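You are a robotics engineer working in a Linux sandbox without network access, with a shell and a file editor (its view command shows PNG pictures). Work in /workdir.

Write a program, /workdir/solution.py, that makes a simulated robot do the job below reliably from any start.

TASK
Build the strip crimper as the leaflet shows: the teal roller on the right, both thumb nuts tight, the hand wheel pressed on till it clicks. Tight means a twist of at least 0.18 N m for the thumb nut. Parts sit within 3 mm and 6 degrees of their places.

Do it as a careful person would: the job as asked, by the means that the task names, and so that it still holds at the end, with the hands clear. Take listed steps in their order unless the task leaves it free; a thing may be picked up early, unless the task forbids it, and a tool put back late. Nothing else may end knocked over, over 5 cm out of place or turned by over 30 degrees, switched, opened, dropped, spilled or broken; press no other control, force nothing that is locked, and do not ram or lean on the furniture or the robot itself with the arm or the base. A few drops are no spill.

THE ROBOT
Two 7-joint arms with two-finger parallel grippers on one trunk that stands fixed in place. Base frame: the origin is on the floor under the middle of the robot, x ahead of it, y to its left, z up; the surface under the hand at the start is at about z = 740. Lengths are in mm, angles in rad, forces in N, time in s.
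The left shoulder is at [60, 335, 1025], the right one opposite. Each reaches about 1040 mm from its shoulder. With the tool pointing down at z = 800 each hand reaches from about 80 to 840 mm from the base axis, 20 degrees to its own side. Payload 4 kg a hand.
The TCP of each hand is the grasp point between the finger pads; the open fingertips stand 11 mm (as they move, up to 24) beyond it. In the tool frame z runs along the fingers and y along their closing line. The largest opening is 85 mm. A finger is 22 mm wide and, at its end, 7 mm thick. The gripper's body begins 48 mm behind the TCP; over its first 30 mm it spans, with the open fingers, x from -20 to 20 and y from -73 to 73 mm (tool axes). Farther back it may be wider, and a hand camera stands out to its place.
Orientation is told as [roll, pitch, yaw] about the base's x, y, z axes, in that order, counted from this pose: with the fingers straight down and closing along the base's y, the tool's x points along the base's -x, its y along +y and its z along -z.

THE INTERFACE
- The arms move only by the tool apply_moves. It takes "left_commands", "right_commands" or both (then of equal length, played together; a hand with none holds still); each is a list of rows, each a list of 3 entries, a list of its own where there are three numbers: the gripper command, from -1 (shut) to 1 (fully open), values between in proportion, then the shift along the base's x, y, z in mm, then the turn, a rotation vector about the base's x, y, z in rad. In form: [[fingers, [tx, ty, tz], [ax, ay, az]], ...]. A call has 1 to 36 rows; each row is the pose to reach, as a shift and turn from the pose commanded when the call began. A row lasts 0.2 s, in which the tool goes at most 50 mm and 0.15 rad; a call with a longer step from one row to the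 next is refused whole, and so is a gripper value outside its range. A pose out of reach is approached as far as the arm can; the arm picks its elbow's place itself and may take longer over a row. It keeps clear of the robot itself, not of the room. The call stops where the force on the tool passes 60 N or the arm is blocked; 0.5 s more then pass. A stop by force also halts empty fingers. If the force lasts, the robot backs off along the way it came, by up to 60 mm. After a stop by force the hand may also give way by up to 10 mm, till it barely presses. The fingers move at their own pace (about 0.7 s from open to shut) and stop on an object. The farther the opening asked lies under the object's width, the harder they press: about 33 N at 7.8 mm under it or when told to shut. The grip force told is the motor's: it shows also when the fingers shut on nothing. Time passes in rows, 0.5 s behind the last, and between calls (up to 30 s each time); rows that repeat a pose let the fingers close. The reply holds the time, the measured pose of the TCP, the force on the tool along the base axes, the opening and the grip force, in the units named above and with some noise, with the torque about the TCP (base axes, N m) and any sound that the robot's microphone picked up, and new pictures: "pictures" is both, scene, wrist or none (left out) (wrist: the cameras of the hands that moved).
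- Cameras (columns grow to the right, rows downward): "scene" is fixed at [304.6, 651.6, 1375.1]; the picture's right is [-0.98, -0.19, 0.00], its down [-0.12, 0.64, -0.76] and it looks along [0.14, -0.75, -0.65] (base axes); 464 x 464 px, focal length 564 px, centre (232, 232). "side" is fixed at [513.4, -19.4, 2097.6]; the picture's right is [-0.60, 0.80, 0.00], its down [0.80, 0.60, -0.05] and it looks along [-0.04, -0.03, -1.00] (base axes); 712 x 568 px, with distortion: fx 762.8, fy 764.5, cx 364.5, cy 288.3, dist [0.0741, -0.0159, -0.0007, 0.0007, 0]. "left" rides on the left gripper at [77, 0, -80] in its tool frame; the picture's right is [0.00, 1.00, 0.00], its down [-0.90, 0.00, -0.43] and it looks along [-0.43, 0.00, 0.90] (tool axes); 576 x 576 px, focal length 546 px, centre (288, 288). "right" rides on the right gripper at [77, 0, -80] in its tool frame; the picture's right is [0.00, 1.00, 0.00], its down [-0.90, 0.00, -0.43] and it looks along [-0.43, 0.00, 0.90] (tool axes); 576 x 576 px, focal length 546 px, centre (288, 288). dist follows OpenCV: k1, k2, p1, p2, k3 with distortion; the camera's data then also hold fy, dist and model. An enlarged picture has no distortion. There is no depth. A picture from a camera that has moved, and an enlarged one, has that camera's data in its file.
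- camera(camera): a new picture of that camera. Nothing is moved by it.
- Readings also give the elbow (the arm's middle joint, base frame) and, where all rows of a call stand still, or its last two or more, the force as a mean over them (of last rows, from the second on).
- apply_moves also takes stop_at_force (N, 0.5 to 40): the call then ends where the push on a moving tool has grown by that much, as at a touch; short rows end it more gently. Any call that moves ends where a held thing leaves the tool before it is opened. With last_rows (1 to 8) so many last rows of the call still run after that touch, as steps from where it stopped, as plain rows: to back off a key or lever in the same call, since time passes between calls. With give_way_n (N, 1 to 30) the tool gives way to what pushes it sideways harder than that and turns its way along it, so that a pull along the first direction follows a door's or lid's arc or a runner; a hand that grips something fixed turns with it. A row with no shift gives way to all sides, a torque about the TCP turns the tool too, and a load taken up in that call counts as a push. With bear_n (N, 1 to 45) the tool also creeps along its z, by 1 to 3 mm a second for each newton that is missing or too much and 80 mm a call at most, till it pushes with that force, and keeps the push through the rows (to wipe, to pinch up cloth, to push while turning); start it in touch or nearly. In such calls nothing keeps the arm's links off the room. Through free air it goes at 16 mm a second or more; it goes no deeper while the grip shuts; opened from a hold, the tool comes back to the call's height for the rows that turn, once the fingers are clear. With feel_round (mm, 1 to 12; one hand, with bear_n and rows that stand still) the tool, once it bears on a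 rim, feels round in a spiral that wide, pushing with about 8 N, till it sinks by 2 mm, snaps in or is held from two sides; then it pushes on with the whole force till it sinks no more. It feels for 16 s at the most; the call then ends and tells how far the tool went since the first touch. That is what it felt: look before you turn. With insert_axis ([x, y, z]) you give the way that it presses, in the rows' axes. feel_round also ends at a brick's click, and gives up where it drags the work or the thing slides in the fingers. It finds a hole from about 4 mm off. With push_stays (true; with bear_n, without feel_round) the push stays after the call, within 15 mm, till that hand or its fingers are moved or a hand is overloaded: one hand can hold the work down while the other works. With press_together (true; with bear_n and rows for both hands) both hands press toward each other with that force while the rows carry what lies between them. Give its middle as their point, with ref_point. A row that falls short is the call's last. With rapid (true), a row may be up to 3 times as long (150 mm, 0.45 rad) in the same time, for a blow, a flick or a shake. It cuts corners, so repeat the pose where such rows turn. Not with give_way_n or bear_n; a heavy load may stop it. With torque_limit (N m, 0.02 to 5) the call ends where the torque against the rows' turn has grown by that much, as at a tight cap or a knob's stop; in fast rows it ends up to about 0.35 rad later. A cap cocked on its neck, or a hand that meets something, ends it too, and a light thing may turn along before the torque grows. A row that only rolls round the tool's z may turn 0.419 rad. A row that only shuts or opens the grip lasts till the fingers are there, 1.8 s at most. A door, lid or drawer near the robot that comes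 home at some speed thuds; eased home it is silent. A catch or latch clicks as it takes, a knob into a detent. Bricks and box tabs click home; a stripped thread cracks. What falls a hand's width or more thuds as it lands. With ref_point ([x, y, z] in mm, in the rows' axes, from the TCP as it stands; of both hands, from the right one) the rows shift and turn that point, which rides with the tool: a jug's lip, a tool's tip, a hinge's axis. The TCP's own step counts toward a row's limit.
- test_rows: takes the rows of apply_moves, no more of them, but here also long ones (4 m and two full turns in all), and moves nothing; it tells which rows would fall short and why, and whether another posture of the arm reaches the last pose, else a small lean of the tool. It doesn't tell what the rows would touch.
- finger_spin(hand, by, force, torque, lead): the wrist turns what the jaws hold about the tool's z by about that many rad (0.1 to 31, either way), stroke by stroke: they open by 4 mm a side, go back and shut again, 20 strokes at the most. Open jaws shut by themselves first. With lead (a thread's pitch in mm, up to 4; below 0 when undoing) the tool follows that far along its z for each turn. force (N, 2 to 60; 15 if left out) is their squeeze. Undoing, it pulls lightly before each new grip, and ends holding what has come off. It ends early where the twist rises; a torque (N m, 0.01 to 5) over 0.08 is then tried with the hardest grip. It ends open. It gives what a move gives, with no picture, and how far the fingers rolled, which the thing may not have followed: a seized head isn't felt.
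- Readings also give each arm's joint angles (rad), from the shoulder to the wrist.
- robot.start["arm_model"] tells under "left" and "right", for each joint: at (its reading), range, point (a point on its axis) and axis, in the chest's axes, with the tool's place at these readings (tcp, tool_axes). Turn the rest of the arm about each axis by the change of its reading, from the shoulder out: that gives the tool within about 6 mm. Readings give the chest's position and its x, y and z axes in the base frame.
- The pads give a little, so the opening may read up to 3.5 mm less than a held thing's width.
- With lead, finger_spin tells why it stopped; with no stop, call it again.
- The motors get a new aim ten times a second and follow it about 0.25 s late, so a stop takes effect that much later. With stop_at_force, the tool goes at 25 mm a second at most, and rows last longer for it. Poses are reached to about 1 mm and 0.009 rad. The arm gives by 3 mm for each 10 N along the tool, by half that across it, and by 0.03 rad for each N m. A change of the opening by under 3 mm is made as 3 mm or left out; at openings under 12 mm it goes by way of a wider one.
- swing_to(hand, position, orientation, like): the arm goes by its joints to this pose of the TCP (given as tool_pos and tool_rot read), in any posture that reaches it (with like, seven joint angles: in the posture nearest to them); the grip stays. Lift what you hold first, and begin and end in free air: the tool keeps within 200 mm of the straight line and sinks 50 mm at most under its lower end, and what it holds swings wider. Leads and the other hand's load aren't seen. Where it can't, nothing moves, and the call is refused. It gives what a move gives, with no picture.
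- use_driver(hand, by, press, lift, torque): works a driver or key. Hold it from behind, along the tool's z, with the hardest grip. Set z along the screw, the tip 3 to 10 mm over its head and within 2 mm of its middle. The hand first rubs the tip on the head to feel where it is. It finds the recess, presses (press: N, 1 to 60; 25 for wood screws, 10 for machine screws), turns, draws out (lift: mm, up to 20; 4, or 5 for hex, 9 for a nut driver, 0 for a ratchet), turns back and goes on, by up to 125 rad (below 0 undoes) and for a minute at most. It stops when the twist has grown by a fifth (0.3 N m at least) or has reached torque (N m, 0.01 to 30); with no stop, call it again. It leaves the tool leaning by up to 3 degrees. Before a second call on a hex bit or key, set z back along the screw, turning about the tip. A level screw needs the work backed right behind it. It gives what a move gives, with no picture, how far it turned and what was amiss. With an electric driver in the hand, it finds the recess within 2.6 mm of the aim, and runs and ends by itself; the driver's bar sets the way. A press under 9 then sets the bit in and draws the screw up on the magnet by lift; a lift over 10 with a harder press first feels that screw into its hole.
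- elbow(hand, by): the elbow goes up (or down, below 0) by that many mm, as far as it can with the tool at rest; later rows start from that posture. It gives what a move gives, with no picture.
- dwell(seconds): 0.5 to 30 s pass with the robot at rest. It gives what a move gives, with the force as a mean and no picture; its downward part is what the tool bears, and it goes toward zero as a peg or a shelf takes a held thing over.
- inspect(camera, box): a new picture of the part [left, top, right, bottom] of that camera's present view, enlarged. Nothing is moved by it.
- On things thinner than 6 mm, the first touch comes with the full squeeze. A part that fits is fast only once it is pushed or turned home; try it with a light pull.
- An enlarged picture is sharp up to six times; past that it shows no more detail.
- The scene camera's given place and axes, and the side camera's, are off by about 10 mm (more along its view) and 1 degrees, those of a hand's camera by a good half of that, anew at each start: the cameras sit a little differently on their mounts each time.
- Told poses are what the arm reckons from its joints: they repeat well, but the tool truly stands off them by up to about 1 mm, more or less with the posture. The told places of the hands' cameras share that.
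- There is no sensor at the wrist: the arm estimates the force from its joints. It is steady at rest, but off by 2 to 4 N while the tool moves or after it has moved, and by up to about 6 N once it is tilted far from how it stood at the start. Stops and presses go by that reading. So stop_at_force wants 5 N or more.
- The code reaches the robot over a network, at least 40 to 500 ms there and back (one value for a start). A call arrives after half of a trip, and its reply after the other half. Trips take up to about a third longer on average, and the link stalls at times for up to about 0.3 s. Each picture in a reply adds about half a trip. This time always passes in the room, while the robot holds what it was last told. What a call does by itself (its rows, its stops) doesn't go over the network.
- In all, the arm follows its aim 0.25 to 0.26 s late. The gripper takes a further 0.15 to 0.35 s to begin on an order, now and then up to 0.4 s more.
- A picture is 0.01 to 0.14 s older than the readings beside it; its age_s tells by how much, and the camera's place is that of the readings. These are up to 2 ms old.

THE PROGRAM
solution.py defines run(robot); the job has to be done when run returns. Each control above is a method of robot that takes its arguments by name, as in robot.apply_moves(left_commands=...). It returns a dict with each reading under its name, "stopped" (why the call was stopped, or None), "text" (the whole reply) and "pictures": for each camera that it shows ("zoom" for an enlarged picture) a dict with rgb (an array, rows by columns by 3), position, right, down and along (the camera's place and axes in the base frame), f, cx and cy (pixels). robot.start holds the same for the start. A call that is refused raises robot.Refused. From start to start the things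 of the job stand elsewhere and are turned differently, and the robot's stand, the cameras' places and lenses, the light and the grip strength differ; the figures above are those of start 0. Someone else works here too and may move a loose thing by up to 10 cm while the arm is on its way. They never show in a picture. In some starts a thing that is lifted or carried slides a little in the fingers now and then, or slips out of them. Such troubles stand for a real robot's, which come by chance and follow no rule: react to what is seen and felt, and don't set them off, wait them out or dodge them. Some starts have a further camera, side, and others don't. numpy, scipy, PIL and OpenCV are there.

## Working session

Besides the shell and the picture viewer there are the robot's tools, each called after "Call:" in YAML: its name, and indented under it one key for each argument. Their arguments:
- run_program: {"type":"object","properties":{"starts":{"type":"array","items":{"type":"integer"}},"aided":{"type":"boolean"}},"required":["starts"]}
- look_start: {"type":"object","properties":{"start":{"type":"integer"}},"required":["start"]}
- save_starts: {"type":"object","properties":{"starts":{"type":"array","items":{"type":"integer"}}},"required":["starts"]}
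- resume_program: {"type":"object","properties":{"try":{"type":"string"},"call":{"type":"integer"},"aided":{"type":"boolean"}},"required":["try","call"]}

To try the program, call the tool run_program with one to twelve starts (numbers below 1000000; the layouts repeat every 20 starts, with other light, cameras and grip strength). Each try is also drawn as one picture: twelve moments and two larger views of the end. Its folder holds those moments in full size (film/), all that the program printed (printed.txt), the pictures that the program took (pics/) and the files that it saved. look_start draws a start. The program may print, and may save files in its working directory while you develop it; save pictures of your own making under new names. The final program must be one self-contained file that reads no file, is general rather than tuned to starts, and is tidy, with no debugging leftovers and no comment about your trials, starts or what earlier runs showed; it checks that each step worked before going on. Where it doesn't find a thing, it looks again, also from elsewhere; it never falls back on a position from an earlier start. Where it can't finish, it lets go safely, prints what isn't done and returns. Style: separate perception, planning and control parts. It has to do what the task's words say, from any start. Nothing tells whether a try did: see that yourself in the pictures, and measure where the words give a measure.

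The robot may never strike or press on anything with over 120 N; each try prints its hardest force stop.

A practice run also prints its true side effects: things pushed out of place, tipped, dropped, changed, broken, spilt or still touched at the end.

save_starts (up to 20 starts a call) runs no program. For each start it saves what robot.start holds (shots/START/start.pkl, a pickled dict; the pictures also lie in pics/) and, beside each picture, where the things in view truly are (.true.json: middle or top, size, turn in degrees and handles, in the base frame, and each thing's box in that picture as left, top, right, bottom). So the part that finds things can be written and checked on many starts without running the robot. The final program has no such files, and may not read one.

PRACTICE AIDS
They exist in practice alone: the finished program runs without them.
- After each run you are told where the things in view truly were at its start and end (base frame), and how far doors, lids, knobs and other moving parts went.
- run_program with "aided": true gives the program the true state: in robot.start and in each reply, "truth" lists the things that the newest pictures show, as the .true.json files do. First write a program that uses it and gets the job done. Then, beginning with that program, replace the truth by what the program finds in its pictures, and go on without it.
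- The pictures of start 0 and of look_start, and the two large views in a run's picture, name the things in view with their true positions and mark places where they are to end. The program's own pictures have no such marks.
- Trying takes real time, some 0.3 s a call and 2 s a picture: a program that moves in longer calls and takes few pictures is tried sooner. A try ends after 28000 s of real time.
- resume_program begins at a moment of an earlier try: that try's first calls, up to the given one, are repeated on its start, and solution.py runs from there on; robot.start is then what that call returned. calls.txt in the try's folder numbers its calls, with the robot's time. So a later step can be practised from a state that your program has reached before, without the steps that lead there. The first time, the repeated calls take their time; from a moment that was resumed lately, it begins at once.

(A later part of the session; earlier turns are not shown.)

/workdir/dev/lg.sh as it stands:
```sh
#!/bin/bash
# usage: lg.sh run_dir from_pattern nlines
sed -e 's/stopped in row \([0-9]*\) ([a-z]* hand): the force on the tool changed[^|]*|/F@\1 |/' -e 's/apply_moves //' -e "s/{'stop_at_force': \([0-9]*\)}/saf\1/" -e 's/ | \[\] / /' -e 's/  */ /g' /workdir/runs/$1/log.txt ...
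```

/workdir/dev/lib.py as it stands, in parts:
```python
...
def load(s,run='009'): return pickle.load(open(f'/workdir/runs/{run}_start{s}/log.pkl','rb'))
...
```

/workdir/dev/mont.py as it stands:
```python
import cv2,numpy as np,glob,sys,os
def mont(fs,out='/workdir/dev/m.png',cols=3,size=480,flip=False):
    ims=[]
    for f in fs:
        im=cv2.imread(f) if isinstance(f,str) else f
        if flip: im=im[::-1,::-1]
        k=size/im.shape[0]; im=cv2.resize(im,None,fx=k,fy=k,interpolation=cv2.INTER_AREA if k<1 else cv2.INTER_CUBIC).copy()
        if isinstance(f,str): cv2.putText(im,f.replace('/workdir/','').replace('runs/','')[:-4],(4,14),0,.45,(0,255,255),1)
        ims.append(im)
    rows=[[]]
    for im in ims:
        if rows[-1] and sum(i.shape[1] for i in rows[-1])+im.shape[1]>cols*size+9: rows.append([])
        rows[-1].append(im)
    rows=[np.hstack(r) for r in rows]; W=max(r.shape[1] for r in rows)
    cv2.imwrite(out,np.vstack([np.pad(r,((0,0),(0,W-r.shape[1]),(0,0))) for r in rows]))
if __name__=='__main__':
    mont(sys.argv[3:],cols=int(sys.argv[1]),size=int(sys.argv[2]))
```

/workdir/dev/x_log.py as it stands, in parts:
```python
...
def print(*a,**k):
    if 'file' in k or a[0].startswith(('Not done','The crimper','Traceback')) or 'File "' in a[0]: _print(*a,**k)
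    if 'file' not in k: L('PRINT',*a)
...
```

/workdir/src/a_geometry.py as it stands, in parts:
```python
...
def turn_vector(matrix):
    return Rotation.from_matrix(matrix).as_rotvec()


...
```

```bash
cd /workdir; head -n 48 runs/015_start21/log.txt | cut -c1-170; python dev/mont.py 2 400 runs/015_start21/d080*.jpg runs/015_start21/d088*.jpg runs/015_start21/d097*.jpg runs/015_start21/d104*.jpg
```

```text
[3 4s] mount 0.85 59.1
[7 10s] mount 0.83 59.1
[9 13s] ===== left axle pin
[12 18s]     elbow {'hand': 'right', 'by': 200} |  | ['right hand out of reach, approached as far as the arm can: row 1'] F [0.8, 0.0, 0.1] T [-0.08, 0.08, -0.11] P [421.
[14 23s]     elbow {'hand': 'right', 'by': 200} |  | ['right hand out of reach, approached as far as the arm can: row 1'] F [0.2, 1.1, 0.6] T [-0.22, -0.01, 0.01] P [381.
[30 43s]     elbow {'hand': 'left', 'by': 200} |  | ['left hand out of reach, approached as far as the arm can: row 1'] F [1.3, 0.1, -2.2] T [0.15, 0.45, 0.05] P [419.3, 
[42 55s] SURVEY s001
[42 55s] fixtures [('leaflet', [603.0, 58.0], -92), ('roller board', [399.0, 280.0], -90), ('frame board', [396.0, -229.0], 90), ('base', [384.0, 16.0], -122)]
[42 55s] sightings teal roller [[411, 212]]
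[46 61s] d002 part teal roller 0.73 [411.1 211.8 770.8] tilt 0.2 ERR [-0.9 -0.2 -0.2] truetilt 0
[46 61s] sightings plate [[464, -225], [465, -264]]
[51 75s] d003 part plate 0.95 [ 462.5 -227.2  760.5] tilt 0.2 ERR [-2.5  2.8 -1.5] truetilt 0
[51 75s] sightings guide [[238, -28], [329, 333]]
[56 117s] d004 part guide 0.68 [238.9 -25.8 756.7] tilt 0.7 ERR [-3.1  2.2 -2.3] truetilt 0
[62 131s] d005 part guide 0.62 [329.3 329.4 766.5] tilt 0.6 ERR [-0.7 -0.6 -0.5] truetilt 0
[62 131s] sightings wheel [[352, -284]]
[69 145s] d006 part wheel 0.44 [ 353.  -288.1  749.9] tilt 3.2 ERR [-2.  -0.1 -9.1] truetilt 0
[69 145s] sightings yellow roller [[582, 363], [241, -87], [232, -157]]
[75 162s] d007 part yellow roller 0.83 [583.3 361.8 749.9] tilt 0.2 ERR [-0.7 -0.2 -1.1] truetilt 0
[75 162s] sightings nut [[240, -87], [231, -158]]
[81 174s] d008 part nut 0.81 [239.6 -84.3 744.6] tilt 0.3 ERR [-2.4  2.7 -1.4] truetilt 0
[86 183s] d009 part nut 0.17 [ 235.7 -152.3  756.3] tilt 91.9 ERR [ 2.7  6.7 10.3] truetilt 0
[86 183s] sightings washer [[471, 246], [471, 210]]
[92 198s] d010 part washer 0.80 [469.5 245.7 757.1] tilt 0.6 ERR [-0.5 -0.3 -0.9] truetilt 0
[96 204s] d011 part washer 0.79 [469.5 207.8 757. ] tilt 0.6 ERR [-0.5 -0.2 -1. ] truetilt 0
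[96 204s] sightings spacer [[599, -262], [392, -214], [963, 515], [964, 357], [911, -578], [878, -240], [876, -347]]
[101 216s] d012 part spacer 0.66 [ 602.2 -260.8  751.3] tilt 0.3 ERR [-1.8  3.2 -1.7] truetilt 0
[105 223s] d013 part spacer 0.63 [ 392.6 -212.1  759.3] tilt 0.5 ERR [-2.4  2.9 -1.7] truetilt 0
[105 223s] sightings pin [[352, 36], [412, -2], [871, -278], [446, 15], [643, -154], [417, -27], [873, -237]]
[110 232s] d014 part pin 0.79 [469.4 339.6 771.5] tilt 0.2 ERR [-0.6 -0.4 -0.5] truetilt 0
[114 239s] d015 part pin 0.77 [469.3 294.4 771.7] tilt 0.2 ERR [-0.7 -0.6 -0.3] truetilt 0
[114 239s] pick left pin [469. 340. 772.] cost 0.3 open 21 yaw,tilt (-3.14, array([ 0., -0.,  0.]))
[119 250s] d016 confirm pin 0.72 [-0.1 -0.3 -0.  -0.  -0.   0.3] ERR [-0.6 -0.7 -0.5] truetilt 0
[121 254s] d017 confirm pin 0.60 [ 0.   0.1 -0.  -0.  -0.  -0. ] ERR [-0.6 -0.6 -0.5] truetilt 0
[123 261s] take True 8.1 8.0
[125 264s] d018 held pin 0.67 [-0.4  0.  30.5] d [ 0.2  0.   0.2 -0.   0.1  0. ] ERR [-0.1 -1.2 -1.1] truetilt 0 
[125 264s] target (array([393.,  31., 774.]), np.float64(0.0))
[129 272s] d019 held pin 0.64 [-0.4  0.  30.5] d [ 0.   0.   0.  -0.1  0.1 -0. ] ERR [ 0.  -0.2 -0.5] truetilt 0 
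[130 272s] d020 base 0.91 [384.3  16.3 763.3] d [ 0.3  0.2  0.2  0.  -0.1 -0. ]
[131 278s] feel True off home [ 0.8 -0.1 22.5 -0.   0.3  0. ]
[133 280s] d021 held pin 0.65 [-0.4  0.1 30.5] d [ 0.   0.   0.  -0.1  0.1  0. ] ERR [-0.8 -0.3 -0.2] truetilt 0 
[134 280s] d022 base 0.86 [384.4  16.3 763.2] d [ 0.1 -0.1 -0.1  0.   0.  -0. ]
[136 290s]     apply_moves {'stop_at_force': 6} | stopped in row 22 (left hand): the force on the tool changed by as muc | [] F [0.5, 1.2, 0.6] T [-0.1, 0.05, -0.18] P [3
[136 290s] feel False off home [-0.3 -0.3  0.1 -0.1 -0.3  0.1]
[140 297s] d023 built pin 0.74 d [-0.2  0.  -0.3 -0.1  0.   0.2] ERR [-0.6 -0.1 -1.1] truetilt 0
[140 297s] ===== right axle pin
[140 297s] pick left pin [469. 294. 772.] cost 0.4 open 21 yaw,tilt (-3.14, array([ 0., -0.,  0.]))
[145 306s] d024 confirm pin 0.70 [ 0.1 -0.1  0.   0.  -0.   0.2] ERR [-0.6 -0.8 -0.3] truetilt 0
```

View /workdir/dev/m.png

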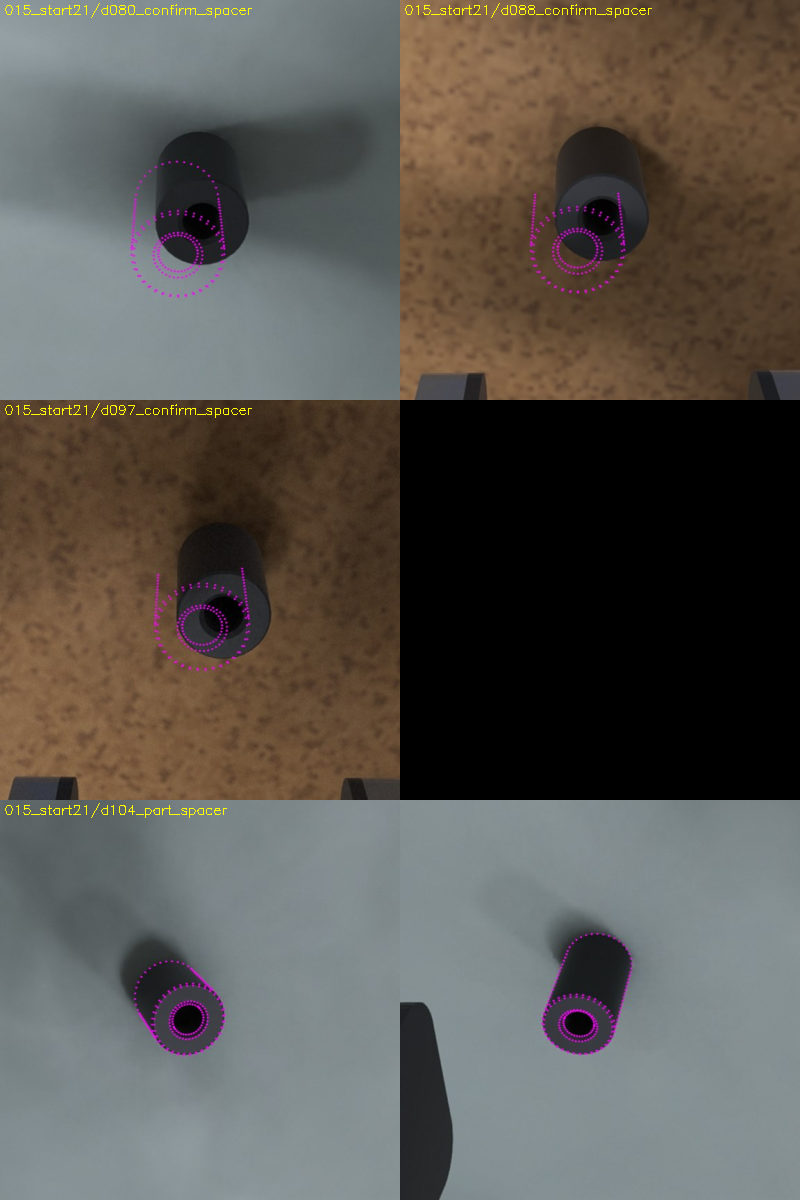

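```bash
cd /workdir; cat > dev/t20.py <<'E'
from lib import *
for s in (20,21,22,24,25,26,27,28,29,30,31,33):
    f=sorted(glob.glob(f'/workdir/runs/015_start{s}/state_*.pkl'))[0]
    st=pickle.load(open(f,'rb'))
    print(s,*[(h['mount_error'][:3,3].round(1),np.degrees(turn_vector(h['mount_error'][:3,:3])).round(2)) for h in st['hands']])
E
cd dev; python t20.py; ls ../runs/015_start21/pics | head -8; python mont.py 2 576 $(ls ../runs/015_start21/pics/*zoom.png | head -2)
```

```text
20 (array([  2.8,  -4.4, -11. ]), array([-0.02, -0.26,  0.11])) (array([-2.9,  5.5,  2. ]), array([ 0.09, -0.29,  0.28]))
21 (array([-3.2,  5.4, -5.6]), array([ 0.19, -0.08, -0.28])) (array([-4.7,  6.9,  4.1]), array([ 0.07, -0.45,  0.44]))
22 (array([  2.5,   0.7, -11.2]), array([ 0.19, -0.09,  0.61])) (array([ 8. , -7.9, -8.9]), array([ 0.15, -0.15, -0.53]))
24 (array([  3.2,   2. , -13.4]), array([-0.13, -0.28,  0.34])) (array([-2.5,  2.9, -3.2]), array([-0.86,  0.01, -0.44]))
25 (array([-8.3, -0.4,  1.1]), array([ 0.21, -0.36,  0.12])) (array([ 8.2, -2.4,  7.9]), array([-0.38, -0.08,  0.28]))
26 (array([-8.5, -0. , -3.8]), array([ 0.61, -0.39, -0.09])) (array([-4.2,  2.2,  6. ]), array([0.17, 0.22, 0.25]))
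27 (array([-3.2, -3.7, -0.3]), array([0.07, 0.16, 0.05])) (array([-1.4,  6.9,  7.1]), array([-0.05, -0.27, -0.09]))
28 (array([-3.9, -3.7, -4. ]), array([-0.26, -0.06, -0.03])) (array([-2. , -2.8, -7.3]), array([ 0.18,  0.3 , -0.51]))
29 (array([-3.9, -3.3,  3.5]), array([ 0.28,  0.33, -0.42])) (array([-1.1,  0.7, -3.4]), array([-0.46,  0.35,  0.15]))
30 (array([ 6. , -5.9, 12.1]), array([ 0.22,  0.72, -0.09])) (array([-0.5, -2.3,  3. ]), array([-0.12, -0.05, -0.01]))
31 (array([ 4.9, -0.7, -1.7]), array([-0.34,  0.29, -0.15])) (array([ 2.1,  1.1, 11.6]), array([-0.16,  0.09,  0.43]))
33 (array([-2.6,  3.5,  0.4]), array([ 0.12,  0.15, -0.3 ])) (array([-0.7, -0.5,  3.7]), array([0.13, 0.12, 0.12]))
000_left.json
000_left.png
000_right.json
000_right.png
000_scene.json
000_scene.png
000_side.json
000_side.png
```

View /workdir/dev/m.png

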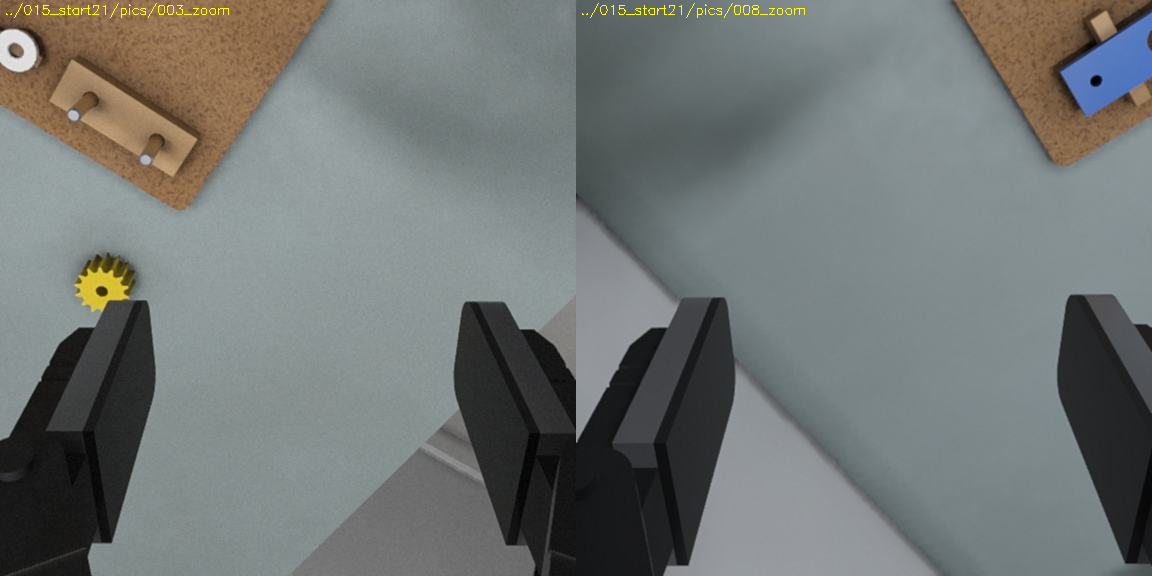

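```bash
cd /workdir; for s in 29 30; do echo == $s; dev/lg.sh 015_start$s "===== left thumb nut" 42 330 | grep -E "finger_spin|built|PRINT|=====|feel" ; done
```

```text
== 29
[395 874s] ===== left thumb nut
[414 918s] feel True off home [ 0.5 -0.3 20.5 0.7 -0.2 -0.5]
[419 928s] feel False off home [ 0.5 -0.2 7.6 -0.2 0.2 0. ]
[423 934s] d111 built nut 0.80 d [ 0.1 -0. 7.4 0.1 0.2 -0.1] ERR [ 1.6 -0.1 -0.2] truetilt 0
[428 1010s] finger_spin {'hand': 'left', 'by': np.float64(28.274333882308138), 'force': 15, 'torque': 0.21, 'lead': 1.0} | | ['fingers rolled: 15.708', 'strokes: 6'] F [-1.6, 0.2, -0.6] T [-0.13, 0.02, -0.08] P [582.0, 52.0, 829.8] w 38.8
[429 1070s] finger_spin {'hand': 'left', 'by': np.float64(28.274333882308138), 'force': 15, 'torque': 0.21, 'lead': 1.0} | | ['fingers rolled: 12.566', 'strokes: 5'] F [-1.7, 0.0, -0.3] T [0.04, -0.06, 0.03] P [581.5, 52.7, 829.6] w 38.8
[430 1133s] finger_spin {'hand': 'left', 'by': np.float64(28.274333882308138), 'force': 15, 'torque': 0.21, 'lead': 1.0} | the twist at the wrist rose to the torque asked for | ['fingers rolled: 9.634', 'strokes: 6'] F [-1.6, -1.6, -0.2] T [0.18, 0.01, 0.07] P [581.5, 52.6, 829.2] w 38.8
[431 1161s] finger_spin {'hand': 'left', 'by': -5, 'force': 15, 'torque': 0.29, 'lead': -1.0} | | ['fingers rolled: -4.992', 'strokes: 3'] F [-0.3, -1.3, 0.6] T [0.12, 0.05, -0.02] P [581.2, 52.2, 829.8] w 38.0
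[435 1167s] d113 built nut 0.72 d [ 0.1 -0. 1.4 0.1 0. 0.5] ERR [ 1.4 -0.1 -1.3] truetilt 0
[435 1167s] PRINT left thumb nut: the left thumb nut is not screwed tight
[437 1172s] ===== left thumb nut
[442 1212s] finger_spin {'hand': 'left', 'by': np.float64(21.60140054194713), 'force': 15, 'torque': 0.21, 'lead': 1.0} | the twist at the wrist rose to the torque asked for | ['fingers rolled: 4.59', 'strokes: 4'] F [-1.5, -0.8, 0.4] T [0.11, -0.11, 0.05] P [581.8, 52.7, 824.6] w 39.2
[443 1225s] finger_spin {'hand': 'left', 'by': 1, 'force': 15, 'torque': 0.29, 'lead': 1.0} | the twist at the wrist rose to the torque asked for | ['fingers rolled: 0.017', 'strokes: 2'] F [-1.8, -1.9, 0.5] T [0.3, -0.07, 0.02] P [581.9, 53.1, 824.7] w 38.0
[447 1231s] d115 built nut 0.75 d [-0. 0. 1.5 -0. 0. 0.4] ERR [ 1.7 -0.2 0.4] truetilt 0
[447 1231s] ===== right thumb nut
[464 1269s] feel True off home [ 0.1 0.3 19.3 0.3 -0.2 0.1]
[469 1279s] feel False off home [-0.1 -0. 6.9 -0.2 -0. -0.1]
[473 1285s] d123 built nut 0.75 d [ 0.1 -0.1 7. 0.3 0. -0.7] ERR [2.2 0.1 1.3] truetilt 0
== 30
[455 1124s] ===== left thumb nut
[480 1186s] feel True off home [-0.6 -0.9 19.7 -0.1 -0.2 0.2]
[485 1197s] feel False off home [ 0.3 -0.4 7.1 -0.1 0.2 0.2]
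[489 1204s] d119 built nut 0.80 d [-0.2 -0.1 6.7 0.2 -0.1 0.6] ERR [-1.5 0. -0.2] truetilt 0
[494 1281s] finger_spin {'hand': 'left', 'by': np.float64(28.274333882308138), 'force': 15, 'torque': 0.21, 'lead': 1.0} | | ['fingers rolled: 16.057', 'strokes: 6'] F [-0.7, 0.1, 0.0] T [-0.06, -0.05, 0.1] P [515.8, -41.4, 827.9] w 38.8
[495 1355s] finger_spin {'hand': 'left', 'by': np.float64(28.274333882308138), 'force': 15, 'torque': 0.21, 'lead': 1.0} | | ['fingers rolled: 15.708', 'strokes: 6'] F [-0.3, -1.1, 0.6] T [0.13, 0.03, 0.17] P [515.1, -41.9, 826.5] w 38.8
[496 1397s] finger_spin {'hand': 'left', 'by': np.float64(28.274333882308138), 'force': 15, 'torque': 0.21, 'lead': 1.0} | the twist at the wrist rose to the torque asked for | ['fingers rolled: 5.969', 'strokes: 4'] F [-0.5, 0.1, 0.4] T [-0.13, 0.04, 0.07] P [515.5, -41.5, 826.2] w 39.2
[497 1410s] finger_spin {'hand': 'left', 'by': 1, 'force': 15, 'torque': 0.29, 'lead': 1.0} | the twist at the wrist rose to the torque asked for | ['fingers rolled: 0.017', 'strokes: 2'] F [-0.4, -1.7, 0.1] T [0.18, 0.04, 0.07] P [515.5, -41.8, 826.1] w 38.0
[502 1418s] d121 built nut 0.71 d [ 0.1 0.1 2.3 -0.1 0.2 0.2] ERR [-0.7 -0.6 1.1] truetilt 0
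[502 1418s] PRINT left thumb nut: the left thumb nut is not screwed tight
[504 1424s] ===== left thumb nut
[509 1448s] finger_spin {'hand': 'left', 'by': np.float64(27.264933348059962), 'force': 15, 'torque': 0.21, 'lead': 1.0} | the twist at the wrist rose to the torque asked for | ['fingers rolled: 0.017', 'strokes: 2'] F [-0.3, 0.9, 0.1] T [-0.18, 0.02, 0.2] P [516.0, -41.7, 824.9] w 38.8
[510 1462s] finger_spin {'hand': 'left', 'by': 1, 'force': 15, 'torque': 0.29, 'lead': 1.0} | the twist at the wrist rose to the torque asked for | ['fingers rolled: 0.367', 'strokes: 2'] F [0.9, -0.5, 0.3] T [0.1, 0.16, 0.16] P [515.6, -42.0, 825.3] w 39.2
[514 1469s] d123 built nut 0.77 d [-0.2 -0.3 0.1 0.5 -0.1 -0.4] ERR [ 0.7 -0.7 -1.2] truetilt 0
[514 1469s] ===== right thumb nut
[534 1523s] feel True off home [ 0.2 0.1 20.1 0.1 -0.3 -0.1]
[539 1533s] feel False off home [ 0.3 -0.2 11. -0.4 0.2 0.2]
```

```bash
cd /workdir; dev/lg.sh 015_start24 "PRINT right thumb nut: the left arm" 50 170 | grep -vE "sightings|fixtures|elbow"; echo; dev/lg.sh 015_start27 "===== right thumb nut" 14 200
```

```text
[444 1129s] PRINT right thumb nut: the left arm was stopped: stopped in row 5 (left hand): the held thing left the tool; the commanded pose is now the measured one
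[447 1134s] ===== right thumb nut
[485 1193s] SURVEY s118
[490 1206s] d119 part nut 0.74 [ 329.4 -207.9 752.7] tilt 89.9 ERR [-0.6 1.1 0.7] truetilt 90
[490 1206s] pick left nut [ 329. -208. 753.] cost 15.6 open 33 yaw,tilt (0.93, array([ 0.31, -0.58, 0. ]))
[498 1224s] d120 confirm nut 0.71 [-0.4 -0.8 -0. 0. -0. -0.3] ERR [-1. 0.3 0.7] truetilt 90
[499 1226s] saf10 | | ['left hand out of reach, approached as far as the arm can: row 4 (row 4: the arm would meet the other arm; short by 6.0 mm and 0.0 rad)'] F [1.2, 2
[500 1226s] d121 confirm nut 0.66 [-0. -0.1 -0. 0. -0. 0. ] ERR [-1. 0.2 0.6] truetilt 90
[501 1229s] saf6 | | ['left hand out of reach, approached as far as the arm can: row 5 (row 5: the arm would meet the other arm; short by 4.0 mm and 0.0 rad)'] F [1.0, 1.
[501 1229s] PRINT right thumb nut: the fingers met something beside the nut
[504 1234s] {} | | ['left hand out of reach, approached as far as the arm can: row 3 (row 3: the arm would meet the other arm; short by 14.0 mm and 0.0 rad)'] F [1.4, 2.4
[505 1235s] ===== right thumb nut
[537 1282s] SURVEY s122
[542 1294s] d123 part nut 0.72 [ 329.2 -208.1 752.4] tilt 89.8 ERR [-0.8 0.9 0.4] truetilt 90
[542 1294s] pick left nut [ 329. -208. 752.] cost 20.6 open 39 yaw,tilt (0.93, array([ 0.31, -0.58, 0. ]))
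[550 1313s] d124 confirm nut 0.69 [-0.7 -0.8 -0. 0. -0. -0.3] ERR [-1.4 0.1 1.2] truetilt 90
[551 1316s] saf10 | | ['left hand out of reach, approached as far as the arm can: row 5 (row 5: the arm would meet the other arm; short by 7.0 mm and 0.0 rad)'] F [1.0, 2
[552 1316s] d125 confirm nut 0.65 [ 0.1 -0. -0. 0. -0. -0.1] ERR [-1.3 0.1 1.2] truetilt 90
[553 1318s] saf6 | | ['left hand out of reach, approached as far as the arm can: row 4 (row 4: the arm would meet the other arm; short by 3.0 mm and 0.0 rad)'] F [1.1, 2.
[553 1318s] PRINT right thumb nut: the fingers met something beside the nut
[556 1324s] {} | | ['left hand out of reach, approached as far as the arm can: row 3 (row 3: the arm would meet the other arm; short by 17.0 mm and 0.0 rad)'] F [2.0, 2.1
[557 1325s] ===== right thumb nut
[590 1375s] SURVEY s126
[595 1388s] d127 part nut 0.74 [ 329.5 -208.1 752.5] tilt 89.9 ERR [-0.5 0.9 0.5] truetilt 90
[595 1388s] pick right nut [ 329. -208. 752.] cost 22.5 open 39 yaw,tilt (-2.29, array([-0.28, 0.25, 0. ]))
[599 1398s] d128 confirm nut 0.62 [-0.2 -0.1 -0. -0. 0. -0. ] ERR [-0.7 0.8 0.5] truetilt 90
[601 1403s] d129 confirm nut 0.63 [ 0. 0. -0. -0. 0. -0.1] ERR [-0.7 0.9 0.4] truetilt 90
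[603 1409s] take True 25.9 26
[605 1413s] d130 held nut 0.66 [ 3.7 0. 22.5] d [ 0.1 0. -0. -0. 0.2 -0. ] ERR [-0.7 0.6 0.2] truetilt 90 
[605 1413s] SET_DOWN
[605 1413s] target (array([ 479., -209., 761.]), np.float64(90.0))
[608 1418s] d131 held nut 0.64 [ 3.7 0. 22.4] d [ 0. 0. -0. -0. 0.1 -0. ] ERR [-0.1 1. 0.7] truetilt 90 
[610 1428s] saf5 | F@14 F [-0.6, 1.1, 1.8] T [-0.09, -0.18, 0.13] P [478.6, -205.1, 782.6] w 25.9
[619 1443s] d132 part nut 0.68 [ 479.7 -209.1 760. ] tilt 89.8 ERR [-0.3 0.9 -0. ] truetilt 90
[619 1443s] pick right nut [ 480. -209. 760.] cost 9.2 open 39 yaw,tilt (-1.28, array([ 0.93, 0.28, -0. ]))
[625 1457s] d133 confirm nut 0.77 [-0.1 0.3 0. 0. 0. -0.1] ERR [-0.4 1.2 0.4] truetilt 90
[627 1462s] d134 confirm nut 0.69 [ 0. -0. -0.1 -0. -0. 0. ] ERR [-0.4 1.2 0.3] truetilt 90
[629 1468s] take True 25.9 26
[631 1472s] d135 held nut 0.71 [ 1.5 -0. 22.5] d [ 0.3 -0. 0.2 0. 0. -0. ] ERR [-0.7 1. -0.7] truetilt 90 
[631 1472s] SET_DOWN

[501 1190s] ===== right thumb nut
[501 1190s] pick right nut [ 432. -319. 749.] cost 9.9 open 39 yaw,tilt (3.12, array([ 0. , 0.11, -0. ]))
[505 1199s] d121 confirm nut 0.79 [ 2.4 -0.7 -0. 0. -0. 1.1] ERR [ 2.7 1. -0.4] truetilt 39
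[507 1204s] d122 confirm nut 0.76 [-0. -0.1 0.1 0. -0.1 0.1] ERR [ 2.7 0.9 -0.3] truetilt 39
[509 1213s] take True 25.2 26
[511 1217s] d123 held nut 0.76 [ 0.7 0.1 23.8] d [-1.7 0.1 3.1 -0.3 -2.1 1.9] ERR [ 1.8 0.6 -0.9] truetilt 37 SLID
[511 1217s] SET_DOWN
[511 1217s] target None
[511 1217s] PRINT right thumb nut: there is no place to set the nut down
[513 1221s] ===== right thumb nut
[513 1221s] SET_DOWN
[513 1221s] target None
[513 1221s] PRINT right thumb nut: there is no place to set the nut down
[514 1223s] ===== right thumb nut
[520 1233s] elbow {'hand': 'right', 'by': 200} | | ['right hand out of reach, approached as far as the arm can: row 1'] F [2.1, 1.0, 1.1] T [-0.19, 0.27, 0.26] P [381.1, -186.1, 1082.0] w 25.2
```

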